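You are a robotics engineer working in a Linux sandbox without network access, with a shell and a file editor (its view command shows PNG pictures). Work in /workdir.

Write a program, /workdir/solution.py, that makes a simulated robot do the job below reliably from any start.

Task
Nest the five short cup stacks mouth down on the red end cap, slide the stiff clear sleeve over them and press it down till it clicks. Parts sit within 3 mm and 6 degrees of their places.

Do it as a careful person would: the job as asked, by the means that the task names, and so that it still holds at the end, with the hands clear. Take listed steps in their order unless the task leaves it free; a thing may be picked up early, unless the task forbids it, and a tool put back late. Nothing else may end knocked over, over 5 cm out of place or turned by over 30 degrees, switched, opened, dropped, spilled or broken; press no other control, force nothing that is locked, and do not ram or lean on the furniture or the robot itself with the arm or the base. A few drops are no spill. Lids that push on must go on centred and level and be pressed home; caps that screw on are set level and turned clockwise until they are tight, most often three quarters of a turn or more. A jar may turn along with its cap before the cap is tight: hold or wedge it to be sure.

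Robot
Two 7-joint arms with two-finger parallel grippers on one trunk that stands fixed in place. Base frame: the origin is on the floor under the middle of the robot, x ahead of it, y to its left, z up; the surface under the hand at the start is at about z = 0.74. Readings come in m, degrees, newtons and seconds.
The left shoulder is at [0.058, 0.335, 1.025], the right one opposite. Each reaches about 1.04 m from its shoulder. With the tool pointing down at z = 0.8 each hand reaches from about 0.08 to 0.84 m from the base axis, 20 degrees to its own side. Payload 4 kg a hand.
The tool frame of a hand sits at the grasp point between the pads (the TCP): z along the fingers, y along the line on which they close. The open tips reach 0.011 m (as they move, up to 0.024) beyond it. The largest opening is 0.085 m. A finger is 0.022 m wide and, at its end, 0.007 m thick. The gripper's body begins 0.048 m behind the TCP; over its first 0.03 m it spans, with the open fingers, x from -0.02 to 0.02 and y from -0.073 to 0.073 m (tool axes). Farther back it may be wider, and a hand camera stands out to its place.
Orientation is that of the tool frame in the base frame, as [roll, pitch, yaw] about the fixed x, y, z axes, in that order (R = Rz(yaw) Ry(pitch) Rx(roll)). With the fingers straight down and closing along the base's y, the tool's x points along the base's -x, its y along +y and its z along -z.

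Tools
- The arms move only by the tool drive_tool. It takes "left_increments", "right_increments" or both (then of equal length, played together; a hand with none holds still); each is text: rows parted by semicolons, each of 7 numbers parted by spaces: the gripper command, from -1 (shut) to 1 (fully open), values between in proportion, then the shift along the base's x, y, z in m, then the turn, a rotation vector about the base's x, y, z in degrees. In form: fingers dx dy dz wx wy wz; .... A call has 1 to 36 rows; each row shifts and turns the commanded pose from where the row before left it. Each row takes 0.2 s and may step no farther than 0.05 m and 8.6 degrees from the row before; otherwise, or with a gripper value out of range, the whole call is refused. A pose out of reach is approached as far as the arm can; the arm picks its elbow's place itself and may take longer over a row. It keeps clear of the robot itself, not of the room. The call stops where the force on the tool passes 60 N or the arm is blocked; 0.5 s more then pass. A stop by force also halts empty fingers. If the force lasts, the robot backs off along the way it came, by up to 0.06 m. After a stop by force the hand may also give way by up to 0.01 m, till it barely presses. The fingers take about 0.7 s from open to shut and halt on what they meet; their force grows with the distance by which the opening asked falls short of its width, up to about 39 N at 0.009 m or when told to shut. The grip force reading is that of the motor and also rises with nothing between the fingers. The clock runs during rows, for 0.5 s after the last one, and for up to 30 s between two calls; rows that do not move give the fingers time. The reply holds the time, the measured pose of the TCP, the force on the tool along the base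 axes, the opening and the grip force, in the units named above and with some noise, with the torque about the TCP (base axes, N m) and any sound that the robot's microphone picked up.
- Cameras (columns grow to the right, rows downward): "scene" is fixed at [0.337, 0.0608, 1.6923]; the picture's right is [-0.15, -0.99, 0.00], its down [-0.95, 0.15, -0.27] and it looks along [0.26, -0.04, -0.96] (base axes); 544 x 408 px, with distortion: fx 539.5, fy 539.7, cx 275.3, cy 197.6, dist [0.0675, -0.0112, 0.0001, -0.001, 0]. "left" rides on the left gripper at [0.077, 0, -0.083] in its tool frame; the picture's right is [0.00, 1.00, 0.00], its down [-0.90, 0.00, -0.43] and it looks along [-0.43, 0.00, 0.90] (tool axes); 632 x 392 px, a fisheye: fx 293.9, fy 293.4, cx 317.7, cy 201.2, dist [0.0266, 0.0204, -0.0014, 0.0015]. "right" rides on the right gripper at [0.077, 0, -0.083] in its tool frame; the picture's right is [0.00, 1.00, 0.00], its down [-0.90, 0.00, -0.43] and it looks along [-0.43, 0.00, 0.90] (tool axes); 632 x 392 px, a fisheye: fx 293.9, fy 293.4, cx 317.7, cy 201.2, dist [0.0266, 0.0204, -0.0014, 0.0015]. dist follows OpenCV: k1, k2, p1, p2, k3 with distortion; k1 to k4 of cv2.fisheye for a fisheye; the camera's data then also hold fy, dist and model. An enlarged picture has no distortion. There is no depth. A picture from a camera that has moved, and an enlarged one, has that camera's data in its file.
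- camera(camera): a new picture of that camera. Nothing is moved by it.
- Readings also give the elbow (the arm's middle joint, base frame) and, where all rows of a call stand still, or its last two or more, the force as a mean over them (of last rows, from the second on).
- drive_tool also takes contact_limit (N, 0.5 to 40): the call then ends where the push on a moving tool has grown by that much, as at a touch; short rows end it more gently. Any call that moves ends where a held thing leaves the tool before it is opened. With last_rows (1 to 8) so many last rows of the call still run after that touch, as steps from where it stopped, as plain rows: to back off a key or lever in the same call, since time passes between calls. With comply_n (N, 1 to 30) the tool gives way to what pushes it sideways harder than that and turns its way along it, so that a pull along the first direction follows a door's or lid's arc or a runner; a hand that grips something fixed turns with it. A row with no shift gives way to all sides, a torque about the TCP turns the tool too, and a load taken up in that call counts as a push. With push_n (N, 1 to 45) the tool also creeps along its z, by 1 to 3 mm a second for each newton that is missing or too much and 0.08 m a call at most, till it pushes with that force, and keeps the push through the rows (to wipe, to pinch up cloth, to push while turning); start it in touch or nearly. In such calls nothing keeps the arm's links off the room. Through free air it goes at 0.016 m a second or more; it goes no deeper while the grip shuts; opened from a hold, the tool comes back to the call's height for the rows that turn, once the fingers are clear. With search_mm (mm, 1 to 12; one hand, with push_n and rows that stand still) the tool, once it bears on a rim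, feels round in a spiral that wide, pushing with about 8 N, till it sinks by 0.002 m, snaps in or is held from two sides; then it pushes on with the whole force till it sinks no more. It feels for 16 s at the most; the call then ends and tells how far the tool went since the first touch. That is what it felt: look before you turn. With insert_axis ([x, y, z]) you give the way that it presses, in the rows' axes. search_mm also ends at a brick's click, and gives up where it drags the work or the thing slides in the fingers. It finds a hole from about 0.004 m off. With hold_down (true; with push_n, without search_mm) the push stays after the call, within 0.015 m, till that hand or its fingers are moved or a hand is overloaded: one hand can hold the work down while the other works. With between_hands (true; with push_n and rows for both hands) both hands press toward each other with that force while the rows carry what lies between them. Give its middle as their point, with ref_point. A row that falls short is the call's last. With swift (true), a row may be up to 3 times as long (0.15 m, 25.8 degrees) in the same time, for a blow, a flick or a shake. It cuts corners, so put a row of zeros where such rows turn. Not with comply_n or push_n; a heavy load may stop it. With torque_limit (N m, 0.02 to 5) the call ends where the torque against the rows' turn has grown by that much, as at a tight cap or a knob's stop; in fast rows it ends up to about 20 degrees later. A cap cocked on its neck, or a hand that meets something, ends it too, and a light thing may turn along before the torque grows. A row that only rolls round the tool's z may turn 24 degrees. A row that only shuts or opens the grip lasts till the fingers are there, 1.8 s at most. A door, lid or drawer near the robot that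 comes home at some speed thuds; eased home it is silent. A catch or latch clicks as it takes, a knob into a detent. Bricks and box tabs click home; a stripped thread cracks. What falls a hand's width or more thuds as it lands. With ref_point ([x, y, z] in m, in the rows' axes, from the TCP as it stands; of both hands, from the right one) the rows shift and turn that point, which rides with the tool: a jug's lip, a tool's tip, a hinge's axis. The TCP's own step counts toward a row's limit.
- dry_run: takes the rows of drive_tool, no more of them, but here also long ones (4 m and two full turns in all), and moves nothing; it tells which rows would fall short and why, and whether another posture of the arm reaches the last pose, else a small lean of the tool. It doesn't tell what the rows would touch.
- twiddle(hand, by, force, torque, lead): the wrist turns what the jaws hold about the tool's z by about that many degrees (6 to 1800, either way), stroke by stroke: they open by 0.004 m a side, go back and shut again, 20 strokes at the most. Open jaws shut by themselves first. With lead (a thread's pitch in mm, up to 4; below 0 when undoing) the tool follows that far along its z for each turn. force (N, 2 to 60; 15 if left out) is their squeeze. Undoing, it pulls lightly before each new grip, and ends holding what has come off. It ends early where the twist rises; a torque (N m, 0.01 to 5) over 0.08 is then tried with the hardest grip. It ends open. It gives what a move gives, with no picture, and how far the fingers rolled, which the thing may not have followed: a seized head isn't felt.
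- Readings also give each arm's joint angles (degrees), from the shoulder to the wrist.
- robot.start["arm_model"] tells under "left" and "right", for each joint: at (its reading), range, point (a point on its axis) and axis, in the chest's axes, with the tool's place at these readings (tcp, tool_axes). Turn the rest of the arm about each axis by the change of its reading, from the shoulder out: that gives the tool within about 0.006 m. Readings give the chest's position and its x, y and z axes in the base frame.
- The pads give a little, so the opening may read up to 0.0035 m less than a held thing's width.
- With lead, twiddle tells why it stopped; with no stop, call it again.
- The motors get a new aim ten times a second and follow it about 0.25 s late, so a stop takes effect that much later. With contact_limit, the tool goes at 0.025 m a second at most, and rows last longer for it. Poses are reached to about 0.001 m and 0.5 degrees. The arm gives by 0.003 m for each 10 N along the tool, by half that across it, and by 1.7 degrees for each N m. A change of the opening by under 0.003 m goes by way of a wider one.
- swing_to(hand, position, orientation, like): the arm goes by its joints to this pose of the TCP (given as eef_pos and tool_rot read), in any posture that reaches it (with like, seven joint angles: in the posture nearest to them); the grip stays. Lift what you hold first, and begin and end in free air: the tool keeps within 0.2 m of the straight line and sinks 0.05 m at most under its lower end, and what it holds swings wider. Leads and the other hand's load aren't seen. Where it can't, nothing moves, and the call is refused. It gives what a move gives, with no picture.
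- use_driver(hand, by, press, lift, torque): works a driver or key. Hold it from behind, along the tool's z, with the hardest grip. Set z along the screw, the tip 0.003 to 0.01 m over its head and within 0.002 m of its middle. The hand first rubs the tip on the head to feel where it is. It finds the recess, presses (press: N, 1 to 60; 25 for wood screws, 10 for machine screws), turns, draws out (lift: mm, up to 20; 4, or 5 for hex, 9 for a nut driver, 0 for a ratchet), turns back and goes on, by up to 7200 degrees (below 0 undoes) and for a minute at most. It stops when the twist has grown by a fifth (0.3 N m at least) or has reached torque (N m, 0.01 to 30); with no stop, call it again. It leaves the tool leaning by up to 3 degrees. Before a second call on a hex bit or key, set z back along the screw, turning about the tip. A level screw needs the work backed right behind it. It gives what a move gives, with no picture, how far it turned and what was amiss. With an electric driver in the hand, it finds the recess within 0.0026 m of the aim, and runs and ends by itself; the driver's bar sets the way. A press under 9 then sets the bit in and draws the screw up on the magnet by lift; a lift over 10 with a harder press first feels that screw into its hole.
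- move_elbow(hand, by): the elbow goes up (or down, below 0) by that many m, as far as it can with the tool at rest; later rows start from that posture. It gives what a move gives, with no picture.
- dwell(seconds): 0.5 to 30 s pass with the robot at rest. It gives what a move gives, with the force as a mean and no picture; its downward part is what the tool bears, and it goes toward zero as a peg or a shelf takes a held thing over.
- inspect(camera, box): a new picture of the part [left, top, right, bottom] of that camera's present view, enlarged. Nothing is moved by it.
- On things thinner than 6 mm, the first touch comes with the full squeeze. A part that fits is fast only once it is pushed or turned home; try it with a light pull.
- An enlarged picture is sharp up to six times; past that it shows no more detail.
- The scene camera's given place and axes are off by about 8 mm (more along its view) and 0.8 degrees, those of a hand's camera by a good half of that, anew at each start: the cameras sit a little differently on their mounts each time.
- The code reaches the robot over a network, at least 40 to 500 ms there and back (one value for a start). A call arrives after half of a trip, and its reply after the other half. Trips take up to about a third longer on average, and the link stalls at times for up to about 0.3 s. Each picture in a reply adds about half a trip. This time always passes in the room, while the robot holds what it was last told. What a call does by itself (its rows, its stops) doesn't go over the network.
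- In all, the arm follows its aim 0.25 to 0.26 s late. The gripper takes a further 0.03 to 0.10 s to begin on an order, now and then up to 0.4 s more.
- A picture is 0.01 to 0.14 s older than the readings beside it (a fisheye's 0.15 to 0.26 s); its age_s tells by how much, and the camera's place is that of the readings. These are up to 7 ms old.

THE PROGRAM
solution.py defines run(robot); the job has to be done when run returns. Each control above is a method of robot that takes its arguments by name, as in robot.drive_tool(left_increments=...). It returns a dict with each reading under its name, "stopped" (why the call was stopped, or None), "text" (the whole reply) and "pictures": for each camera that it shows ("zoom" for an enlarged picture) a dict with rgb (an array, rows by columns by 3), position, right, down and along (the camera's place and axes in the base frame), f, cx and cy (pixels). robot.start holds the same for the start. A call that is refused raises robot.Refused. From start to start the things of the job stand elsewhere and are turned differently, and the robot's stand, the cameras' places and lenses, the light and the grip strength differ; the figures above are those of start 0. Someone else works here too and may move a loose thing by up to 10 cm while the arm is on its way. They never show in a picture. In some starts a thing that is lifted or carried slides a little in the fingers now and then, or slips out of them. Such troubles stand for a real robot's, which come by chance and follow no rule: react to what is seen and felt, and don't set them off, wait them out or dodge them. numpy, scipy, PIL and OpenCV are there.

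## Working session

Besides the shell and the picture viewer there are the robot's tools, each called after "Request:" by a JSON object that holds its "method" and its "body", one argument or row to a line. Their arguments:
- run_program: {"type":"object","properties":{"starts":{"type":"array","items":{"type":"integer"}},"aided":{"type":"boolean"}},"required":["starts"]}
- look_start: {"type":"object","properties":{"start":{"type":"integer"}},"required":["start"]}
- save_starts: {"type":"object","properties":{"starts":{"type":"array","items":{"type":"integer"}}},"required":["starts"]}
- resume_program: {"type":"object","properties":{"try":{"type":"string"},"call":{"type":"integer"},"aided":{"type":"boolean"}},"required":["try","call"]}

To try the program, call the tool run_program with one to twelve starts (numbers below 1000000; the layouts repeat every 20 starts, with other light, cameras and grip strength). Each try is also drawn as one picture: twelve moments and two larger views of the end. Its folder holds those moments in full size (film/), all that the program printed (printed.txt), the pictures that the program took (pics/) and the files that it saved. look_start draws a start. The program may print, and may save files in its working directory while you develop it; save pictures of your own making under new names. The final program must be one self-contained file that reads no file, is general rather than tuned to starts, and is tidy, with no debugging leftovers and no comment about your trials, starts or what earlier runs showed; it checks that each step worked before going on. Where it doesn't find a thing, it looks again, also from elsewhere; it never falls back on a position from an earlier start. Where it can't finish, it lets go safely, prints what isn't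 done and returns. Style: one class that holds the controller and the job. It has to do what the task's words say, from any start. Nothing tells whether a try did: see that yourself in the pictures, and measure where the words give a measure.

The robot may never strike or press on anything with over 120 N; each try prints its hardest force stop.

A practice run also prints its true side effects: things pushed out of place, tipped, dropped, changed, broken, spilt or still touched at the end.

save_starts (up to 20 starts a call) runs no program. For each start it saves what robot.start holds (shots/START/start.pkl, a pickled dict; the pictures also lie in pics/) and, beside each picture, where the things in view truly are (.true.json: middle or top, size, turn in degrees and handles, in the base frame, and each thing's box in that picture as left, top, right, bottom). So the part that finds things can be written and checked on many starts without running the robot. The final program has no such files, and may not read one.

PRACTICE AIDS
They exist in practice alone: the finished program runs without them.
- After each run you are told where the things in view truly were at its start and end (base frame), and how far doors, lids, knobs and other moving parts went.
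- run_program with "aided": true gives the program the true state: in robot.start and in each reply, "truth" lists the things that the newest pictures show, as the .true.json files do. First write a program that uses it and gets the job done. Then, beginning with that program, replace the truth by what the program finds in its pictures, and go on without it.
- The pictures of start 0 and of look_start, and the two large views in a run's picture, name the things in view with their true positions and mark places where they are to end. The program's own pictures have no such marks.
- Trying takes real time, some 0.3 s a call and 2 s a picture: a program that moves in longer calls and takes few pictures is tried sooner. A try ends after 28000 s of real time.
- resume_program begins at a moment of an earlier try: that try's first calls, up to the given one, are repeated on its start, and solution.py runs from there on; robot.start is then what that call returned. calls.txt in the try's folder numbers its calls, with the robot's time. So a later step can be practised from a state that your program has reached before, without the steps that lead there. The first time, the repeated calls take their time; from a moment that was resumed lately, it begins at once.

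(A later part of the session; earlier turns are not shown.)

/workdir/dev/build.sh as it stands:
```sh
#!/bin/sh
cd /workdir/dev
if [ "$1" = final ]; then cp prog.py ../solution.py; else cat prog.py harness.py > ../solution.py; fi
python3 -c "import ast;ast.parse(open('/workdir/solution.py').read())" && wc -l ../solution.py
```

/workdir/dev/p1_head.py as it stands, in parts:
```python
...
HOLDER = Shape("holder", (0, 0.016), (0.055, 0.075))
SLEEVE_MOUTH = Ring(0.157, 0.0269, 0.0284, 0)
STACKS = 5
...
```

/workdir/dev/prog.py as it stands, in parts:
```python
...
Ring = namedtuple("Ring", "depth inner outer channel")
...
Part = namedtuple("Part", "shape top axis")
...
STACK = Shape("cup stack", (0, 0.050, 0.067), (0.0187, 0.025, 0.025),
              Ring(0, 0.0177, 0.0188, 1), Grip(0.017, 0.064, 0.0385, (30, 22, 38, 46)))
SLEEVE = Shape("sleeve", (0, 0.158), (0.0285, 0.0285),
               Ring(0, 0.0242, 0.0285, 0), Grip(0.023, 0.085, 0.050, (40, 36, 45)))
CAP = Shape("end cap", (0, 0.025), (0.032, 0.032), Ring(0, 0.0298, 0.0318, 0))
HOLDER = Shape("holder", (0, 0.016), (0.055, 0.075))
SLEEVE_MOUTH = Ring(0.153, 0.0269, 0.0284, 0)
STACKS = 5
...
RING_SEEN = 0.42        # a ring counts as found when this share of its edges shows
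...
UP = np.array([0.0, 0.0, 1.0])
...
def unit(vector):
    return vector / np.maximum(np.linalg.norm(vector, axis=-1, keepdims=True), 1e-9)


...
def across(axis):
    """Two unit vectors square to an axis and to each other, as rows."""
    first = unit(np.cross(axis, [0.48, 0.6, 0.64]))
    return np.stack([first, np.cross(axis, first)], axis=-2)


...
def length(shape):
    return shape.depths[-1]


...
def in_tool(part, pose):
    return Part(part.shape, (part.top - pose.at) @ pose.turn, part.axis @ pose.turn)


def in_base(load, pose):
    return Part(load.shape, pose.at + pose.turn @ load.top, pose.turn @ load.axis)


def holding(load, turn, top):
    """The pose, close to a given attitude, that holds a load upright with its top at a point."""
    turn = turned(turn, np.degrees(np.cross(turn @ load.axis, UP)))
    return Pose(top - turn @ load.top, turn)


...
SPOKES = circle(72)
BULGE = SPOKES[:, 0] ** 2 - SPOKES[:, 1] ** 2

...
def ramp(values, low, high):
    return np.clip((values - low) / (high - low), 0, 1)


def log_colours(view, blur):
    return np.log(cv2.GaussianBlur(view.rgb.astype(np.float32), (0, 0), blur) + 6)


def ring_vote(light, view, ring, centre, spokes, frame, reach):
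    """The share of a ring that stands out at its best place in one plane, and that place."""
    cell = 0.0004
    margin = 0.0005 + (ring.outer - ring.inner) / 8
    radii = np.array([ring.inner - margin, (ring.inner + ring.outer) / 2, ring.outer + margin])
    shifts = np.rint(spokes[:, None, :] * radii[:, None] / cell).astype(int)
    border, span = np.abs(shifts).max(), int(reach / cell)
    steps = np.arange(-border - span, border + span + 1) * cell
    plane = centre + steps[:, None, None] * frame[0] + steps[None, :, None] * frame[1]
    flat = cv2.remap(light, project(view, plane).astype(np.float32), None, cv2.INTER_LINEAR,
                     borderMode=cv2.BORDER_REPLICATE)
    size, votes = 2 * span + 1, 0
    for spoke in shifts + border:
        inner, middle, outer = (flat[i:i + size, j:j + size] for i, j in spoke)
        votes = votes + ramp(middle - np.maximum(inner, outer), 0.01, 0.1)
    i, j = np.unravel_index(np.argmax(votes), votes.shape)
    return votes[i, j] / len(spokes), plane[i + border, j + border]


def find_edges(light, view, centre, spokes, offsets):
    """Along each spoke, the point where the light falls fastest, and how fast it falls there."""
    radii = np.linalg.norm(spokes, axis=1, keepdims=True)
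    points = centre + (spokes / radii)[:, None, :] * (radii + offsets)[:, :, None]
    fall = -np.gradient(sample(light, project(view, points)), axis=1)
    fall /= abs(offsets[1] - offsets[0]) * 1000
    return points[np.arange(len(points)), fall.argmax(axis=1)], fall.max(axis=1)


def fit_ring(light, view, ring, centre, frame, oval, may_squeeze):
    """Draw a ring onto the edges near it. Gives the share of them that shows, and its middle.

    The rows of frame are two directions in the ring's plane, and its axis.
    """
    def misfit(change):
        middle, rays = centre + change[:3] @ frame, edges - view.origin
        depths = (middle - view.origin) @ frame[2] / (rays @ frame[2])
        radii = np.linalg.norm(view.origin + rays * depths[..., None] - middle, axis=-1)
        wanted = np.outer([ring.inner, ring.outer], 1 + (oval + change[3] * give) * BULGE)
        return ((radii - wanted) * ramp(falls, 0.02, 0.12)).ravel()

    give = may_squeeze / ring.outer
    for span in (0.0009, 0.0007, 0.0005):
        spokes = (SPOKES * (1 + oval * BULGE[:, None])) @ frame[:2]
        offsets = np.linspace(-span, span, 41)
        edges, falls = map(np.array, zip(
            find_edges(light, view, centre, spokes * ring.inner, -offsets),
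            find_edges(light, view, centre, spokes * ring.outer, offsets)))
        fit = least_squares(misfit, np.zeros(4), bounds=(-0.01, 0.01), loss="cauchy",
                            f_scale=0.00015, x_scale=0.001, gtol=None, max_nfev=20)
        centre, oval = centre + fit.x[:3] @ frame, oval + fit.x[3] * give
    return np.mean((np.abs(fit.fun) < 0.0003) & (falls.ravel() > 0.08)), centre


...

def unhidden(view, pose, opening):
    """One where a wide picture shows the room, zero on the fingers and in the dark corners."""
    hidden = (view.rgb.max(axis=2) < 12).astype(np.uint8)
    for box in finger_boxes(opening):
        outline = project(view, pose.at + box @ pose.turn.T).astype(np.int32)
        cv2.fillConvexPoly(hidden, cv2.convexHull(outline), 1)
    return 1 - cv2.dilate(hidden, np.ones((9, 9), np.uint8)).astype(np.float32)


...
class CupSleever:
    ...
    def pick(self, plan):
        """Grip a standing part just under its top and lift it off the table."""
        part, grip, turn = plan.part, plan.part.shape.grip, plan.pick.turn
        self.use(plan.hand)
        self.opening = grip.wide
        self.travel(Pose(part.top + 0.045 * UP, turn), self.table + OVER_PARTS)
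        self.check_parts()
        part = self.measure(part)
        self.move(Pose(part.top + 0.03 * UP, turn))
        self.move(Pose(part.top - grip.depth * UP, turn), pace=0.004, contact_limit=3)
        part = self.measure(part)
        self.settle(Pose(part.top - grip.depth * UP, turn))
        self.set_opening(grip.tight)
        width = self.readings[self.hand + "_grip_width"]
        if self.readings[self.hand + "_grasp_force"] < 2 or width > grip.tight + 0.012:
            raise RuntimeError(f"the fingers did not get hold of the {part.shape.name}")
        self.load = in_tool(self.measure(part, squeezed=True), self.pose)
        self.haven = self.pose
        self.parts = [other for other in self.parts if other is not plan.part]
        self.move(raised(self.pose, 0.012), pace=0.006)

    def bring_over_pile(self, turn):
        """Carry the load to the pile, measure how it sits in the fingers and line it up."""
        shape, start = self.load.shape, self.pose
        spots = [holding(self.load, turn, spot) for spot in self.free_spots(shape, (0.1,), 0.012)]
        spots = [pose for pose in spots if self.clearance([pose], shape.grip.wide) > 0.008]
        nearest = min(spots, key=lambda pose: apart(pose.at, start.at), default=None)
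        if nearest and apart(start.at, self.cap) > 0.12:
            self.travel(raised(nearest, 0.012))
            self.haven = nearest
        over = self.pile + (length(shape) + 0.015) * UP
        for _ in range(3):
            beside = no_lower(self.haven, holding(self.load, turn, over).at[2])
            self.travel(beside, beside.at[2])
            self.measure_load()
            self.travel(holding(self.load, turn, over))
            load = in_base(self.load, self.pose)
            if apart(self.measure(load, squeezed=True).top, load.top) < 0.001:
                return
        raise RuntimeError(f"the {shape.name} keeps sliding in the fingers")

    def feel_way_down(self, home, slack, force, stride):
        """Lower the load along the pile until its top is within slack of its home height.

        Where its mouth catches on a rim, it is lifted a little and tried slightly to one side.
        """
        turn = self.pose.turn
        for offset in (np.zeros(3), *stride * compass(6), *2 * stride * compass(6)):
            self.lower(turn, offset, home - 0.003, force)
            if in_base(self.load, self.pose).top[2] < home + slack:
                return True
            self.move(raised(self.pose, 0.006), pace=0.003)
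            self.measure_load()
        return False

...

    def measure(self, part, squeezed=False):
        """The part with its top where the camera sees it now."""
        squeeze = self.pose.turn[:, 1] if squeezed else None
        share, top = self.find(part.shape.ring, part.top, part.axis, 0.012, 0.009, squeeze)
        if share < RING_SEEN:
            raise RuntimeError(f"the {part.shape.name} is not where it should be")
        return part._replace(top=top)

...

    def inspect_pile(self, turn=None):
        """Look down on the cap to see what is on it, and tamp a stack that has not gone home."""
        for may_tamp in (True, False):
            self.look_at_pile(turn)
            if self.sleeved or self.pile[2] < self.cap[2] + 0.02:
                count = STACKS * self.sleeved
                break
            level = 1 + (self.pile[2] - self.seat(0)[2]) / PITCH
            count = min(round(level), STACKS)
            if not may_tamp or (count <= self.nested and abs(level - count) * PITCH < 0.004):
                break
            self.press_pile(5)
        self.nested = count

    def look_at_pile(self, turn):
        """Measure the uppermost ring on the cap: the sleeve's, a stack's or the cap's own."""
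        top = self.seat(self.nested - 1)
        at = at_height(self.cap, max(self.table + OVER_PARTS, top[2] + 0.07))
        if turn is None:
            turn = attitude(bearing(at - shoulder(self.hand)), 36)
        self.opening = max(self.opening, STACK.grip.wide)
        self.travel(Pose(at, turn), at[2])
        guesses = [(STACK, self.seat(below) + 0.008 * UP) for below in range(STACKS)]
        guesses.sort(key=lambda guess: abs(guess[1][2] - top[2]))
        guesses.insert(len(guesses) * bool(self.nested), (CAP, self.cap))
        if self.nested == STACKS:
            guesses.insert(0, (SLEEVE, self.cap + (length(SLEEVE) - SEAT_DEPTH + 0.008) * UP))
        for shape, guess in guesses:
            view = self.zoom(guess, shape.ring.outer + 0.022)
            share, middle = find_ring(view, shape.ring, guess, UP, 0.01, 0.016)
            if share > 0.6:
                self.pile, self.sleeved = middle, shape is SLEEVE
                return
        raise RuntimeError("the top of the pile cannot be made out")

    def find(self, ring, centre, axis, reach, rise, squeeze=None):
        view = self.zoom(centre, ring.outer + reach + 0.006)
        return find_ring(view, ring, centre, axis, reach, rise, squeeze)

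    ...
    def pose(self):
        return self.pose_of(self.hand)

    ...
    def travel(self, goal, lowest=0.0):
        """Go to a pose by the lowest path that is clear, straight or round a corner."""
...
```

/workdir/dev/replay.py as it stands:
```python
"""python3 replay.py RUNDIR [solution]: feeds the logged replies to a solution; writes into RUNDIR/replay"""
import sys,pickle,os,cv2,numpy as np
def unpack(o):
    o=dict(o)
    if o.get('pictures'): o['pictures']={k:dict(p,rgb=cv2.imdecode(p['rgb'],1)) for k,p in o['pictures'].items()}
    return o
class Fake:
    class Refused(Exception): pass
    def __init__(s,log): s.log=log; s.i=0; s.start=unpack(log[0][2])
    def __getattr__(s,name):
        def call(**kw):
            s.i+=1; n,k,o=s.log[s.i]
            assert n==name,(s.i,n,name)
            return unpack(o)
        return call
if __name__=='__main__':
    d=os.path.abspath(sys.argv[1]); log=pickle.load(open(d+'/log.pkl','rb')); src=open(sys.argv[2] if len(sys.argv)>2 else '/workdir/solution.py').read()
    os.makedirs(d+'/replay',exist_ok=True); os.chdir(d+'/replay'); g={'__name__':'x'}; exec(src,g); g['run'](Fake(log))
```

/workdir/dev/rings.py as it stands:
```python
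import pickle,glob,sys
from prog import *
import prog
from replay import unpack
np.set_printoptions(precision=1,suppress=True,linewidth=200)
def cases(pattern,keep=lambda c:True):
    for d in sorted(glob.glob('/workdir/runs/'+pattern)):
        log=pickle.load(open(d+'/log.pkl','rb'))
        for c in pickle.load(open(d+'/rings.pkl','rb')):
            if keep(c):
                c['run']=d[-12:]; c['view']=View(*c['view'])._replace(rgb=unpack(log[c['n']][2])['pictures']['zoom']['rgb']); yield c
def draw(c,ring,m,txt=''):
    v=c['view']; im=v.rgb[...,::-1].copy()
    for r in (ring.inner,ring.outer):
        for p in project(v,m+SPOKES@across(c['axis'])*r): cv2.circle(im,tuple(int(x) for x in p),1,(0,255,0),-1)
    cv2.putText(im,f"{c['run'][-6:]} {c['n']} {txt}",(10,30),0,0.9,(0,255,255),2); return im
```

View /workdir/dev/a.png

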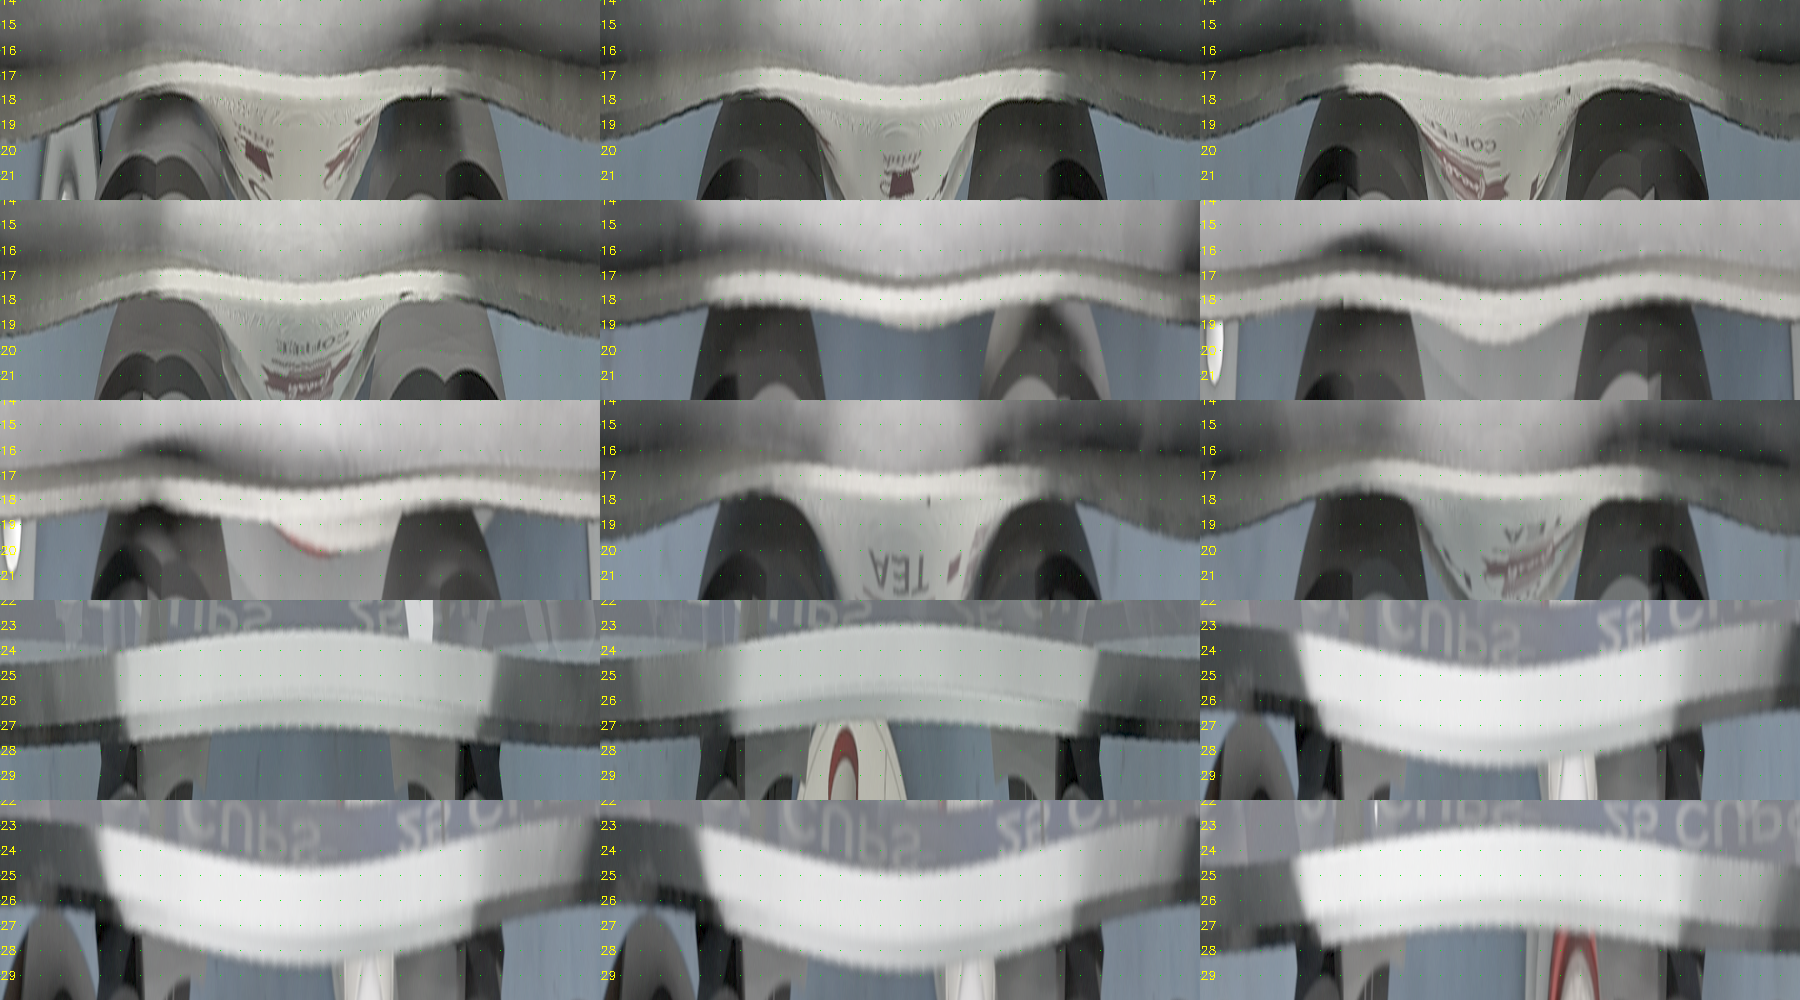

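```bash
cd /workdir/dev && python3 - <<'E'
s=open('prog.py').read()
s=s.replace('BULGE = SPOKES[:, 0] ** 2 - SPOKES[:, 1] ** 2','PINCH = SPOKES[:, 1] ** 2   # how much of a squeeze each spoke of a ring loses')
a=s.index('def fit_ring('); b=s.index('def unhidden(')
s=s[:a]+'''def fit_ring(light, view, ring, centre, frame, pinch, free):
    """Draw a ring onto the edges near it. Gives the share of them that shows, and its middle.

    The rows of frame are two directions in the ring's plane, and its axis; free tells which of the
    shifts along them, and whether the pinch, may change.
    """
    def misfit(change):
        middle, rays = centre + (change * free)[:3] @ frame, edges - view.origin
        depths = (middle - view.origin) @ frame[2] / (rays @ frame[2])
        radii = np.linalg.norm(view.origin + rays * depths[..., None] - middle, axis=-1)
        wanted = np.array([[ring.inner], [ring.outer]]) - (pinch + change[3] * free[3]) * PINCH
        return ((radii - wanted) * ramp(falls, 0.02, 0.12)).ravel()

    for span in (0.0009, 0.0007, 0.0005):
        offsets = np.linspace(-span, span, 41)
        edges, falls = map(np.array, zip(*(
            find_edges(light, view, centre, SPOKES @ frame[:2], radius - pinch * PINCH, outward)
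            for radius, outward in ((ring.inner, -offsets), (ring.outer, offsets)))))
        fit = least_squares(misfit, np.zeros(4), bounds=(-0.01, 0.01), loss="cauchy",
                            f_scale=0.00015, x_scale=0.001, gtol=None, max_nfev=20)
        centre, pinch = centre + (fit.x * free)[:3] @ frame, pinch + fit.x[3] * free[3]
    return np.mean((np.abs(fit.fun) < 0.0003) & (falls.ravel() > 0.08)), centre


def find_ring(view, ring, centre, axis, reach, rise, squeeze=None):
    """Measure a ring near centre: within reach across its axis and within rise along it.

    With squeeze, the ring may be pinched along that direction. Gives the share of its edges that
    shows, and its middle.
    """
    light = log_colours(view, 1.2)[..., ring.channel].copy()
    frame, pinches = np.array([*across(axis), axis]), [0]
    if squeeze is not None:
        long_way = unit(np.cross(squeeze, axis))
        frame, pinches = np.array([long_way, np.cross(axis, long_way), axis]), [0, 0.0007, 0.0014]
    step = (np.linalg.norm(view.origin - centre) - rise) * 0.0005 / ring.outer
    heights = np.linspace(-rise, rise, int(np.ceil(2 * rise / step)) + 1)
    trials = [(*ring_vote(light, view, ring, centre + height * axis, frame, pinch, reach), pinch)
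              for height, pinch in product(heights, pinches)]
    trials.sort(key=lambda trial: -trial[0])
    free = np.array([True, True, rise > 0, squeeze is not None])
    return max((fit_ring(light, view, ring, middle, frame, pinch, free)
                for _, middle, pinch in trials[:3]), key=lambda fit: fit[0])


'''+s[b:]
s=s.replace('def ring_vote(light, view, ring, centre, spokes, frame, reach):','def ring_vote(light, view, ring, centre, frame, pinch, reach):')
s=s.replace('shifts = np.rint(spokes[:, None, :] * radii[:, None] / cell).astype(int)','shifts = SPOKES[::2, None] * (radii - pinch * PINCH[::2, None])[..., None]\n    shifts = np.rint(shifts / cell).astype(int)')
s=s.replace('return votes[i, j] / len(spokes), plane','return votes[i, j] / len(shifts), plane')
s=s.replace('''def find_edges(light, view, centre, spokes, offsets):''','''def find_edges(light, view, centre, spokes, radii, offsets):''')
s=s.replace('''    radii = np.linalg.norm(spokes, axis=1, keepdims=True)
    points = centre + (spokes / radii)[:, None, :] * (radii + offsets)[:, :, None]
''','''    points = centre + spokes[:, None] * (radii[:, None] + offsets)[..., None]
''')
s=s.replace('Ring(0, 0.0242, 0.0285, 0)','Ring(0, 0.0236, 0.0276, 0)').replace('Ring(0.153,','Ring(0.157,')
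open('prog.py','w').write(s)
E
cat > t5.py <<'E'
from rings import *
C=list(cases('008*',lambda c:c['squeeze'] is not None or c['name']=='clear'))
for name,ring in (('five',STACK.ring),('clear',SLEEVE.ring)):
  for dz in (-0.001,0.003,-0.005):
    E=[]
    for c in C:
        if c['name']==name and c['squeeze'] is not None:
            g=c['true'][0]+dz*UP
            q,m=find_ring(c['view'],ring,g,c['axis'],0.008,0,c['squeeze'] if name=='five' else None); E.append([q*10,*(m-g)*1e3])
            if name=='clear' and dz==-0.001:
                q2,m2=find_ring(c['view'],SLEEVE_MOUTH,m-0.157*c['axis'],c['axis'],0.02,0.005); print(c['n'],c['by'],round(q,2),(m-g)*1e3,'mouth',round(q2,2),(m2-m)*1e3)
    E=np.array(E); print(dz,name,len(E),E.mean(0),E.std(0),E[:,0].min())
for c in C:
    if c['name']=='clear' and c['squeeze'] is None and c['q']>0.55:
        q,m=find_ring(c['view'],SLEEVE.ring,c['true'][0],UP,0.012,0.009); print(c['n'],c['by'],round(q,2),(m-c['true'][0])*1e3)
E
python3 t5.py
```

```text
-0.001 five 34 [ 7.3 -0.  -0.6 -0. ] [1.2 0.5 0.5 0. ] 5.138888888888888
0.003 five 34 [ 6.3  0.1 -0.8 -0. ] [0.3 0.5 0.8 0. ] 5.625
-0.005 five 34 [ 6.8 -0.4 -0.5 -0. ] [0.4 0.6 0.5 0. ] 6.041666666666666
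202 measure/pick 0.7 [ 0.9 -1.8  0. ] mouth 0.84 [  -0.9    1.1 -156.3]
205 measure/measure_load 0.72 [ 0.4 -1.3  0. ] mouth 0.82 [  -0.7    1.1 -156.6]
208 measure/bring_over_pile 0.56 [-0.1 -1.  -0. ] mouth 0.68 [   0.9    0.8 -156.5]
242 measure/pick 0.76 [-0.2 -0.7  0. ] mouth 0.71 [   0.4   -0.  -156.2]
245 measure/measure_load 0.69 [-0.4  0.3  0. ] mouth 0.62 [   0.4    0.  -155.3]
248 measure/bring_over_pile 0.62 [ 0.2 -0.1  0. ] mouth 0.56 [  -0.5   -0.  -155.8]
250 measure/measure_load 0.73 [-0.9 -1.2 -0. ] mouth 0.54 [   0.8    1.3 -155.8]
253 measure/bring_over_pile 0.62 [ 0.6  0.6 -0. ] mouth 0.66 [  -1.2   -1.4 -155.7]
255 measure/measure_load 0.71 [ 0.1 -0.8  0. ] mouth 0.62 [   0.5    0.7 -155.8]
258 measure/bring_over_pile 0.62 [ 0.7 -1.1 -0. ] mouth 0.6 [  -0.8    1.1 -155.5]
300 measure/pick 0.65 [ 0.1 -0.4  0. ] mouth 0.74 [   0.4    0.7 -156. ]
303 measure/measure_load 0.7 [-0.6 -0.6 -0. ] mouth 0.53 [   0.8    1.  -157.1]
306 measure/bring_over_pile 0.61 [ 0.8 -0.3 -0. ] mouth 0.6 [  -1.1    0.7 -155.9]
308 measure/measure_load 0.69 [-0.3 -0.8 -0. ] mouth 0.62 [   0.     0.8 -155.8]
311 measure/bring_over_pile 0.62 [ 0.4 -0.2  0. ] mouth 0.62 [  -0.4   -0.3 -157. ]
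-0.001 clear 15 [ 6.7  0.1 -0.6 -0. ] [0.5 0.5 0.6 0. ] 5.625
0.003 clear 15 [ 3.4 -1.8 -0.5 -0. ] [0.3 0.7 1.1 0. ] 2.8472222222222223
-0.005 clear 15 [ 4.6  0.5 -1.3 -0. ] [0.6 0.7 0.9 0. ] 3.4027777777777777
196 measure/pick 1.0 [ 0.9 -0.8 -0.8]
199 measure/pick 0.69 [ 1.3 -1.  -1.5]
230 inspect_pile/g 1.0 [ 0.9 -0.  -0.8]
234 measure/pick 0.99 [ 0.2 -0.  -0.7]
237 measure/pick 0.76 [-0.  -0.  -0.9]
292 measure/pick 0.99 [-0.2 -0.  -0.9]
295 measure/pick 0.61 [ 0.2 -0.3 -2.3]
332 inspect_pile/g 0.97 [ 0.3  0.  -0.7]
```

```bash
cd /workdir/dev && python3 - <<'E'
s=open('prog.py').read()
def rep(a,b):
    global s
    assert s.count(a)==1,(s.count(a),a); s=s.replace(a,b)
a=s.index('        over = self.pile + (length(shape) + 0.015) * UP'); b=s.index('    def feel_way_down')
s=s[:a]+'''        self.travel(holding(self.load, turn, self.pile + (length(shape) + 0.015) * UP), level=True)
        self.measure_load()

'''+s[b:]
rep('self.travel(holding(self.load, turn, self.pile + (length(shape) + 0.015) * UP), level=True)','over = holding(self.load, turn, self.pile + (length(shape) + 0.015) * UP)\n        self.travel(over, over.at[2])')
rep('''        self.load = in_tool(self.measure(part, squeezed=True), self.pose)
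        self.haven''','''        self.load = in_tool(self.measure(part, held=True), self.pose)
        self.haven''')
a=s.index('    def measure(self, part'); b=s.index('    def inspect_pile')
s=s[:a]+'''    def measure(self, part, held=False):
        """The part with its top where the camera sees it now.

        The palm shades half of a held part's ring, so its height is then taken as it is given.
        """
        squeeze = self.pose.turn[:, 1] if held and part.shape is STACK else None
        rise = 0 if held else 0.009
        share, top = self.find(part.shape.ring, part.top, part.axis, 0.012, rise, squeeze)
        if share < RING_SEEN:
            raise RuntimeError(f"the {part.shape.name} is not where it should be")
        return part._replace(top=top)

    def measure_load(self):
        """See how the load sits in the fingers; the sleeve's mouth shows through its clear top."""
        part, share = in_base(self.load, self.pose), 0
        if part.shape is SLEEVE:
            guess = part.top - SLEEVE_MOUTH.depth * part.axis
            share, rim = self.find(SLEEVE_MOUTH, guess, part.axis, 0.018, 0.012)
        if share > RING_SEEN:
            slid = part._replace(top=part.top + ((rim - guess) @ part.axis) * part.axis)
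            top = self.measure(slid, held=True).top
            self.load = in_tool(Part(SLEEVE, top, unit(top - rim)), self.pose)
        else:
            self.load = in_tool(self.measure(part, held=True), self.pose)

'''+s[b:]
rep('''        if self.nested == STACKS:
            guesses.insert(0''','''        if self.nested == STACKS and not self.parts:
            guesses.insert(0''')
open('prog.py','w').write(s)
E
./build.sh
cat > summ.py <<'E'
import sys,glob,re
for d in sorted(glob.glob('/workdir/runs/'+sys.argv[1])):
    try: L=open(d+'/trace.txt').read().split('\n')
    except FileNotFoundError: continue
    print('==',d.split('/')[-1],L[-2][:30])
    q={}
    for l in L:
        m=re.search(r'ring (\w+)[ a-z]*?(S?) q=([\d.]+).*<- (\w+) (\w+)',l)
        if m: q.setdefault(m[1][:2]+':'+(m[5] if m[4]=='measure' else m[4])[:9],[]).append(float(m[3]))
    print('   minq',' '.join(f'{k}={min(v):.2f}' for k,v in q.items()))
    print('   home',[re.search(r'above home ([-\d.]+)',l)[1] for l in L if 'above home' in l],'costs',[re.search(r'cost ([\d.]+)',l)[1] for l in L if ' cost ' in l],'meas',sum('measure_load' in l and 'nested' in l for l in L))
    for l in L:
        if re.search(r'EXC|press_pile|make_room|thud|Traceback|no plan|left the tool|stand_up|turn_round',l): print('  ',l[:170])
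E
```

```text
1127 ../solution.py
```

Request:
{"method": "run_program", "body": {
  "starts": [101,102,103,104,105,106,107,108,109,110],
  "aided": true
}}

```text
start 101: the program ran to its end; ended at 91 s after 86 calls; force stops 0; side effects: none; picture: runs/009_start101/film.png
truly, at the start (base frame, m): five-cup stack middle [0.564, 0.273, 0.773], turned -15.0 degrees; five-cup stack middle [0.586, 0.378, 0.773], turned 68.0 degrees; five-cup stack middle [0.731, 0.2, 0.773], turned -29.0 degrees; five-cup stack middle [0.675, 0.407, 0.773], turned -91.0 degrees; five-cup stack middle [0.614, 0.128, 0.773], turned 29.0 degrees; stiff clear sleeve middle [0.727, -0.112, 0.819], turned -141.0 degrees; brass cone nut middle [0.435, 0.71, 0.861], turned -90.0 degrees; red scrap tray middle [0.435, 0.59, 0.751], turned -90.0 degrees; nylon pilot cone middle [0.435, 0.71, 0.835], turned -90.0 degrees; new curling die middle [0.435, 0.71, 0.81], turned -90.0 degrees; red sleeve end cap middle [0.72, 0.085, 0.756], turned -90.0 degrees; curling punch leaflet middle [0.704, 0.75, 0.873], turned -90.0 degrees
truly, at the end (base frame, m): five-cup stack middle [0.564, 0.273, 0.773], turned -15.0 degrees; five-cup stack middle [0.586, 0.378, 0.773], turned 68.0 degrees; five-cup stack middle [0.731, 0.2, 0.773], turned -29.0 degrees; five-cup stack middle [0.675, 0.407, 0.773], turned -91.0 degrees; five-cup stack middle [0.614, 0.128, 0.773], turned 29.0 degrees; stiff clear sleeve middle [0.727, -0.112, 0.819], turned -141.0 degrees; red sleeve end cap middle [0.72, 0.085, 0.756], turned -90.0 degrees
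Setback: the left hand fell short of its goal.
While backing off: the left hand fell short of its goal.
Setback: the left hand fell short of its goal.
While backing off: the left hand fell short of its goal.
Setback: the left hand fell short of its goal.
While backing off: the left hand fell short of its goal.
Setback: the left hand fell short of its goal.
While backing off: the left hand fell short of its goal.
Setback: the left hand fell short of its goal.
While backing off: the left hand fell short of its goal.
Setback: the left hand fell short of its goal.
While backing off: the left hand fell short of its goal.
Setback: the left hand fell short of its goal.
While backing off: the left hand fell short of its goal.
Setback: the left hand fell short of its goal.
While backing off: the left hand fell short of its goal.
Setback: the left hand fell short of its goal.
While backing off: the left hand fell short of its goal.
Setback: the left hand fell short of its goal.
While backing off: the left hand fell short of its goal.
Setback: the left hand fell short of its goal.
While backing off: the left hand fell short of its goal.
Setback: the left hand fell short of its goal.
While backing off: the left hand fell short of its goal.
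Setback: the left hand fell short of its goal.
While backing off: the left hand fell short of its goal.
Setback: the left hand fell short of its goal.
While backing off: the left hand fell short of its goal.
The hand is not parked: the left hand fell short of its goal.
Not done: 0 of 5 stacks are nested and the sleeve is not on.

start 102: the program ran to its end; ended at 387 s after 216 calls; force stops 0; side effects: none; picture: runs/009_start102/film.png
truly, at the start (base frame, m): five-cup stack middle [0.565, 0.148, 0.773], turned 110.0 degrees; five-cup stack middle [0.619, 0.294, 0.773], turned -115.0 degrees; five-cup stack middle [0.685, 0.145, 0.773], turned -24.0 degrees; five-cup stack middle [0.722, 0.232, 0.773], turned 67.0 degrees; five-cup stack middle [0.515, -0.148, 0.773], turned 13.0 degrees; stiff clear sleeve middle [0.648, -0.145, 0.819], turned 107.0 degrees; red sleeve end cap middle [0.67, -0.015, 0.756], turned -90.0 degrees; red scrap tray middle [0.385, 0.49, 0.751], turned -90.0 degrees; blue hose plug middle [0.495, -0.557, 0.748], turned -180.0 degrees; brass cone nut middle [0.385, 0.61, 0.861], turned -90.0 degrees; sleeving leaflet middle [0.849, -0.043, 0.873], turned -86.0 degrees; red hose plug middle [0.415, -0.562, 0.748], turned -180.0 degrees; nylon pilot cone middle [0.385, 0.61, 0.835], turned -90.0 degrees; yellow hose plug middle [0.335, -0.552, 0.748], turned -180.0 degrees; new curling die middle [0.385, 0.61, 0.81], turned -90.0 degrees
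truly, at the end (base frame, m): five-cup stack middle [0.67, -0.014, 0.806], turned 103.0 degrees; five-cup stack middle [0.67, -0.013, 0.869], turned -141.0 degrees; five-cup stack middle [0.67, -0.014, 0.785], turned -53.0 degrees; five-cup stack middle [0.67, -0.013, 0.848], turned 41.0 degrees; five-cup stack middle [0.67, -0.013, 0.827], turned 4.0 degrees; stiff clear sleeve middle [0.67, -0.014, 0.831], turned 117.0 degrees; red scrap tray middle [0.385, 0.49, 0.751], turned -90.0 degrees; yellow hose plug middle [0.335, -0.552, 0.748], turned -180.0 degrees; red hose plug middle [0.415, -0.562, 0.748], turned -180.0 degrees; blue hose plug middle [0.495, -0.557, 0.748], turned -180.0 degrees
Done: five stacks are nested on the cap and the sleeve has clicked home.

start 103: the program ran to its end; ended at 414 s after 263 calls; force stops 0; side effects: none; picture: runs/009_start103/film.png
truly, at the start (base frame, m): five-cup stack middle [0.517, -0.026, 0.773], turned 109.0 degrees; five-cup stack middle [0.662, 0.184, 0.773], turned -29.0 degrees; five-cup stack middle [0.644, 0.073, 0.773], turned -37.0 degrees; five-cup stack middle [0.853, 0.198, 0.773], turned -12.0 degrees; five-cup stack middle [0.582, -0.301, 0.773], turned 179.0 degrees; stiff clear sleeve middle [0.632, -0.157, 0.819], turned -11.0 degrees; red sleeve end cap middle [0.67, -0.065, 0.756], turned -90.0 degrees
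truly, at the end (base frame, m): five-cup stack middle [0.67, -0.064, 0.806], turned 93.0 degrees; five-cup stack middle [0.669, -0.065, 0.827], turned -65.0 degrees; five-cup stack middle [0.67, -0.064, 0.785], turned -64.0 degrees; five-cup stack middle [0.669, -0.065, 0.869], turned -20.0 degrees; five-cup stack middle [0.669, -0.065, 0.848], turned -148.0 degrees; stiff clear sleeve middle [0.67, -0.065, 0.831], turned -6.0 degrees; red scrap tray middle [0.385, 0.44, 0.751], turned -90.0 degrees; yellow hose plug middle [0.335, -0.602, 0.748], turned -180.0 degrees; red hose plug middle [0.415, -0.612, 0.748], turned -180.0 degrees; blue hose plug middle [0.495, -0.607, 0.748], turned -180.0 degrees; curling punch leaflet middle [0.653, 0.6, 0.873], turned -90.0 degrees
Setback: the cup stack slipped out of the fingers.
Done: five stacks are nested on the cap and the sleeve has clicked home.

start 104: the program ran to its end; ended at 535 s after 318 calls; force stops 0; side effects: none; picture: runs/009_start104/film.png
truly, at the start (base frame, m): five-cup stack middle [0.522, 0.044, 0.773], turned 144.0 degrees; five-cup stack middle [0.554, 0.175, 0.773], turned -18.0 degrees; five-cup stack middle [0.64, 0.027, 0.773], turned -43.0 degrees; five-cup stack middle [0.85, 0.119, 0.773], turned -133.0 degrees; five-cup stack middle [0.581, -0.074, 0.773], turned 151.0 degrees; stiff clear sleeve middle [0.546, -0.235, 0.819], turned -168.0 degrees; red sleeve end cap middle [0.67, -0.115, 0.756], turned -90.0 degrees; red scrap tray middle [0.385, 0.39, 0.751], turned -90.0 degrees; brass cone nut middle [0.385, 0.51, 0.861], turned -90.0 degrees; sleeving leaflet middle [0.845, -0.202, 0.873], turned -86.0 degrees; nylon pilot cone middle [0.385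, 0.51, 0.835], turned -90.0 degrees
truly, at the end (base frame, m): five-cup stack middle [0.67, -0.114, 0.827], turned 131.0 degrees; five-cup stack middle [0.67, -0.114, 0.869], turned -29.0 degrees; five-cup stack middle [0.671, -0.115, 0.806], turned -58.0 degrees; five-cup stack middle [0.67, -0.114, 0.848], turned -155.0 degrees; five-cup stack middle [0.671, -0.115, 0.785], turned 159.0 degrees; stiff clear sleeve middle [0.67, -0.115, 0.831], turned -160.0 degrees; red scrap tray middle [0.385, 0.39, 0.751], turned -90.0 degrees; curling punch leaflet middle [0.653, 0.55, 0.873], turned -90.0 degrees; yellow hose plug middle [0.335, -0.652, 0.748], turned -180.0 degrees; red hose plug middle [0.415, -0.662, 0.748], turned -180.0 degrees
Setback: the cup stack slipped out of the fingers.
Setback: the cup stack slipped out of the fingers.
Setback: the cup stack slipped out of the fingers.
Done: five stacks are nested on the cap and the sleeve has clicked home.

start 105: the program ran to its end; ended at 101 s after 86 calls; force stops 0; side effects: none; picture: runs/009_start105/film.png
truly, at the start (base frame, m): five-cup stack middle [0.545, 0.121, 0.773], turned -4.0 degrees; five-cup stack middle [0.657, 0.187, 0.773], turned -139.0 degrees; five-cup stack middle [0.554, -0.035, 0.773], turned 30.0 degrees; five-cup stack middle [0.653, 0.088, 0.773], turned -167.0 degrees; five-cup stack middle [0.552, -0.296, 0.773], turned 141.0 degrees; stiff clear sleeve middle [0.669, -0.22, 0.819], turned 50.0 degrees; brass cone nut middle [0.385, 0.56, 0.861], turned -90.0 degrees; nylon pilot cone middle [0.385, 0.56, 0.835], turned -90.0 degrees; new curling die middle [0.385, 0.56, 0.81], turned -90.0 degrees; red scrap tray middle [0.385,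 0.44, 0.751], turned -90.0 degrees; worn curling die middle [0.385, 0.665, 0.748], turned -78.0 degrees; blue hose plug middle [0.495, -0.607, 0.748], turned -180.0 degrees; curling punch leaflet middle [0.654, 0.6, 0.873], turned -90.0 degrees; red hose plug middle [0.415, -0.612, 0.748], turned -180.0 degrees; yellow hose plug middle [0.335, -0.602, 0.748], turned -180.0 degrees; red sleeve end cap middle [0.67, -0.065, 0.756], turned -90.0 degrees
truly, at the end (base frame, m): five-cup stack middle [0.545, 0.121, 0.773], turned -4.0 degrees; five-cup stack middle [0.657, 0.187, 0.773], turned -139.0 degrees; five-cup stack middle [0.554, -0.035, 0.773], turned 30.0 degrees; five-cup stack middle [0.653, 0.088, 0.773], turned -167.0 degrees; five-cup stack middle [0.552, -0.296, 0.773], turned 141.0 degrees; stiff clear sleeve middle [0.669, -0.22, 0.819], turned 50.0 degrees; brass cone nut middle [0.385, 0.56, 0.861], turned -90.0 degrees; nylon pilot cone middle [0.385, 0.56, 0.835], turned -90.0 degrees; new curling die middle [0.385, 0.56, 0.81], turned -90.0 degrees; red scrap tray middle [0.385, 0.44, 0.751], turned -90.0 degrees; blue hose plug middle [0.495, -0.607, 0.748], turned -180.0 degrees; red hose plug middle [0.415, -0.612, 0.748], turned -180.0 degrees; yellow hose plug middle [0.335, -0.602, 0.748], turned -180.0 degrees; red sleeve end cap middle [0.67, -0.065, 0.756], turned -90.0 degrees
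Setback: the left hand fell short of its goal.
While backing off: the left hand fell short of its goal.
Setback: the left hand fell short of its goal.
While backing off: the left hand fell short of its goal.
Setback: the left hand fell short of its goal.
While backing off: the left hand fell short of its goal.
Setback: the left hand fell short of its goal.
While backing off: the left hand fell short of its goal.
Setback: the left hand fell short of its goal.
While backing off: the left hand fell short of its goal.
Setback: the left hand fell short of its goal.
While backing off: the left hand fell short of its goal.
Setback: the left hand fell short of its goal.
While backing off: the left hand fell short of its goal.
Setback: the left hand fell short of its goal.
While backing off: the left hand fell short of its goal.
Setback: the left hand fell short of its goal.
While backing off: the left hand fell short of its goal.
Setback: the left hand fell short of its goal.
While backing off: the left hand fell short of its goal.
Setback: the left hand fell short of its goal.
While backing off: the left hand fell short of its goal.
Setback: the left hand fell short of its goal.
While backing off: the left hand fell short of its goal.
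Setback: the left hand fell short of its goal.
While backing off: the left hand fell short of its goal.
Setback: the left hand fell short of its goal.
While backing off: the left hand fell short of its goal.
The hand is not parked: the left hand fell short of its goal.
Not done: 0 of 5 stacks are nested and the sleeve is not on.

start 106: the program ran to its end; ended at 463 s after 247 calls; force stops 0; side effects: none; picture: runs/009_start106/film.png
truly, at the start (base frame, m): five-cup stack middle [0.539, 0.101, 0.773], turned -140.0 degrees; five-cup stack middle [0.666, 0.089, 0.773], turned -79.0 degrees; five-cup stack middle [0.666, -0.003, 0.773], turned 163.0 degrees; five-cup stack middle [0.705, 0.195, 0.773], turned 107.0 degrees; five-cup stack middle [0.533, -0.237, 0.773], turned -146.0 degrees; stiff clear sleeve middle [0.626, -0.252, 0.819], turned -123.0 degrees; red sleeve end cap middle [0.67, -0.115, 0.756], turned -90.0 degrees; red scrap tray middle [0.385, 0.39, 0.751], turned -90.0 degrees; brass cone nut middle [0.385, 0.51, 0.861], turned -90.0 degrees; nylon pilot cone middle [0.385, 0.51, 0.835], turned -90.0 degrees
truly, at the end (base frame, m): five-cup stack middle [0.671, -0.114, 0.848], turned -154.0 degrees; five-cup stack middle [0.671, -0.115, 0.827], turned -86.0 degrees; five-cup stack middle [0.671, -0.115, 0.785], turned 140.0 degrees; five-cup stack middle [0.671, -0.114, 0.869], turned 79.0 degrees; five-cup stack middle [0.671, -0.115, 0.806], turned -140.0 degrees; stiff clear sleeve middle [0.67, -0.115, 0.831], turned -112.0 degrees; red scrap tray middle [0.385, 0.39, 0.751], turned -90.0 degrees; curling punch leaflet middle [0.653, 0.55, 0.873], turned -90.0 degrees; yellow hose plug middle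 [0.335, -0.652, 0.748], turned -180.0 degrees; red hose plug middle [0.415, -0.662, 0.748], turned -180.0 degrees; blue hose plug middle [0.495, -0.657, 0.748], turned -180.0 degrees
Setback: a cup stack is no longer where it was.
Done: five stacks are nested on the cap and the sleeve has clicked home.

start 107: the program ran to its end; ended at 516 s after 353 calls; force stops 0; side effects: none; picture: runs/009_start107/film.png
truly, at the start (base frame, m): five-cup stack middle [0.539, 0.208, 0.773], turned 76.0 degrees; five-cup stack middle [0.696, 0.346, 0.773], turned 75.0 degrees; five-cup stack middle [0.639, 0.144, 0.773], turned -81.0 degrees; five-cup stack middle [0.717, 0.249, 0.773], turned 96.0 degrees; five-cup stack middle [0.556, -0.211, 0.773], turned -87.0 degrees; stiff clear sleeve middle [0.672, -0.186, 0.819], turned -79.0 degrees; red sleeve end cap middle [0.67, 0.035, 0.756], turned -90.0 degrees; red scrap tray middle [0.385, 0.54, 0.751], turned -90.0 degrees; blue hose plug middle [0.495, -0.507, 0.748], turned -180.0 degrees; brass cone nut middle [0.385, 0.66, 0.861], turned -90.0 degrees; red hose plug middle [0.415, -0.512, 0.748], turned -180.0 degrees; nylon pilot cone middle [0.385, 0.66, 0.835], turned -90.0 degrees; yellow hose plug middle [0.335, -0.502, 0.748], turned -180.0 degrees
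truly, at the end (base frame, m): five-cup stack middle [0.67, 0.036, 0.806], turned 65.0 degrees; five-cup stack middle [0.696, 0.346, 0.773], turned 75.0 degrees; five-cup stack middle [0.67, 0.036, 0.785], turned -93.0 degrees; five-cup stack middle [0.731, 0.16, 0.763], turned 144.0 degrees; five-cup stack middle [0.556, -0.211, 0.773], turned -87.0 degrees; stiff clear sleeve middle [0.672, -0.186, 0.819], turned -79.0 degrees; yellow hose plug middle [0.335, -0.502, 0.748], turned -180.0 degrees; brass cone nut middle [0.385, 0.66, 0.861], turned -90.0 degrees; red hose plug middle [0.415, -0.512, 0.748], turned -180.0 degrees; red scrap tray middle [0.385, 0.54, 0.751], turned -90.0 degrees; nylon pilot cone middle [0.385, 0.66, 0.835], turned -90.0 degrees; blue hose plug middle [0.495, -0.507, 0.748], turned -180.0 degrees; new curling die middle [0.385, 0.66, 0.81], turned -90.0 degrees
Setback: the cup stack slipped out of the fingers.
Setback: the cup stack is not where it should be.
Setback: the cup stack is not where it should be.
Setback: the cup stack is not where it should be.
Setback: the cup stack is not where it should be.
Setback: the cup stack is not where it should be.
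Setback: the cup stack is not where it should be.
Setback: the cup stack is not where it should be.
Setback: the right hand fell short of its goal.
Setback: the right hand fell short of its goal.
Setback: the right hand fell short of its goal.
Setback: the right hand fell short of its goal.
Setback: the right hand fell short of its goal.
Setback: the right hand fell short of its goal.
Not done: 2 of 5 stacks are nested and the sleeve is not on.

start 108: the program ran to its end; ended at 343 s after 222 calls; force stops 0; side effects: none; picture: runs/009_start108/film.png
truly, at the start (base frame, m): five-cup stack middle [0.569, 0.146, 0.773], turned 41.0 degrees; five-cup stack middle [0.674, 0.244, 0.773], turned -174.0 degrees; five-cup stack middle [0.671, 0.089, 0.773], turned 142.0 degrees; five-cup stack middle [0.768, 0.212, 0.773], turned 45.0 degrees; five-cup stack middle [0.586, -0.055, 0.773], turned -10.0 degrees; stiff clear sleeve middle [0.609, -0.136, 0.819], turned 173.0 degrees; red sleeve end cap middle [0.72, -0.065, 0.756], turned -90.0 degrees; red scrap tray middle [0.435, 0.44, 0.751], turned -90.0 degrees; sleeving leaflet middle [0.889, -0.11, 0.873], turned -91.0 degrees; brass cone nut middle [0.435, 0.56, 0.861], turned -90.0 degrees
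truly, at the end (base frame, m): five-cup stack middle [0.721, -0.064, 0.827], turned 32.0 degrees; five-cup stack middle [0.721, -0.064, 0.869], turned 166.0 degrees; five-cup stack middle [0.721, -0.064, 0.806], turned 138.0 degrees; five-cup stack middle [0.721, -0.064, 0.848], turned 23.0 degrees; five-cup stack middle [0.721, -0.064, 0.785], turned -4.0 degrees; stiff clear sleeve middle [0.72, -0.065, 0.831], turned 175.0 degrees; red scrap tray middle [0.435, 0.44, 0.751], turned -90.0 degrees; yellow hose plug middle [0.385, -0.602, 0.748], turned -180.0 degrees; red hose plug middle [0.465, -0.612, 0.748], turned -180.0 degrees; blue hose plug middle [0.545, -0.607, 0.748], turned -180.0 degrees; worn curling die middle [0.435, 0.665, 0.748], turned -78.0 degrees
Done: five stacks are nested on the cap and the sleeve has clicked home.

start 109: the program ran to its end; ended at 391 s after 225 calls; force stops 0; side effects: none; picture: runs/009_start109/film.png
truly, at the start (base frame, m): five-cup stack middle [0.565, -0.002, 0.773], turned -173.0 degrees; five-cup stack middle [0.524, 0.11, 0.773], turned -136.0 degrees; five-cup stack middle [0.635, 0.071, 0.773], turned 6.0 degrees; five-cup stack middle [0.58, 0.227, 0.773], turned -92.0 degrees; five-cup stack middle [0.53, -0.094, 0.773], turned -54.0 degrees; stiff clear sleeve middle [0.652, -0.223, 0.819], turned -127.0 degrees; red sleeve end cap middle [0.67, -0.065, 0.756], turned -90.0 degrees; red scrap tray middle [0.385, 0.44, 0.751], turned -90.0 degrees; brass cone nut middle [0.385, 0.56, 0.861], turned -90.0 degrees; sleeving leaflet middle [0.874, -0.065, 0.873], turned -90.0 degrees; nylon pilot cone middle [0.385, 0.56, 0.835], turned -90.0 degrees; new curling die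 middle [0.385, 0.56, 0.81], turned -90.0 degrees
truly, at the end (base frame, m): five-cup stack middle [0.671, -0.065, 0.785], turned -174.0 degrees; five-cup stack middle [0.671, -0.065, 0.848], turned -145.0 degrees; five-cup stack middle [0.671, -0.065, 0.806], turned -2.0 degrees; five-cup stack middle [0.671, -0.065, 0.869], turned -108.0 degrees; five-cup stack middle [0.672, -0.065, 0.827], turned -54.0 degrees; stiff clear sleeve middle [0.67, -0.065, 0.831], turned -115.0 degrees; red scrap tray middle [0.385, 0.44, 0.751], turned -90.0 degrees; yellow hose plug middle [0.335, -0.602, 0.748], turned -180.0 degrees; red hose plug middle [0.415, -0.612, 0.748], turned -180.0 degrees; blue hose plug middle [0.495, -0.607, 0.748], turned -180.0 degrees; worn curling die middle [0.385, 0.665, 0.748], turned -78.0 degrees; curling punch leaflet middle [0.653, 0.6, 0.873], turned -90.0 degrees
Done: five stacks are nested on the cap and the sleeve has clicked home.

start 110: the program ran to its end; ended at 472 s after 329 calls; force stops 0; side effects: none; picture: runs/009_start110/film.png
truly, at the start (base frame, m): five-cup stack middle [0.546, 0.119, 0.773], turned -173.0 degrees; five-cup stack middle [0.545, 0.241, 0.773], turned -32.0 degrees; five-cup stack middle [0.666, 0.164, 0.773], turned 165.0 degrees; five-cup stack middle [0.631, 0.237, 0.773], turned -92.0 degrees; five-cup stack middle [0.58, 0.026, 0.773], turned 22.0 degrees; stiff clear sleeve middle [0.614, -0.104, 0.819], turned -94.0 degrees; red sleeve end cap middle [0.67, 0.035, 0.756], turned -90.0 degrees; red scrap tray middle [0.385, 0.54, 0.751], turned -90.0 degrees
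truly, at the end (base frame, m): five-cup stack middle [0.67, 0.034, 0.806], turned -173.0 degrees; five-cup stack middle [0.67, 0.034, 0.869], turned -44.0 degrees; five-cup stack middle [0.67, 0.034, 0.785], turned -179.0 degrees; five-cup stack middle [0.67, 0.034, 0.848], turned -112.0 degrees; five-cup stack middle [0.67, 0.034, 0.827], turned 31.0 degrees; stiff clear sleeve middle [0.67, 0.035, 0.831], turned -87.0 degrees; brass cone nut middle [0.385, 0.66, 0.861], turned -90.0 degrees; yellow hose plug middle [0.335, -0.502, 0.748], turned -180.0 degrees; red hose plug middle [0.415, -0.512, 0.748], turned -180.0 degrees; red scrap tray middle [0.385, 0.54, 0.751], turned -90.0 degrees; nylon pilot cone middle [0.385, 0.66, 0.835], turned -90.0 degrees; blue hose plug middle [0.495, -0.507, 0.748], turned -180.0 degrees; new curling die middle [0.385, 0.66, 0.81], turned -90.0 degrees
Setback: a cup stack is no longer where it was.
Setback: the sleeve slipped out of the fingers.
Setback: the sleeve is not where it should be.
Done: five stacks are nested on the cap and the sleeve has clicked home.
```

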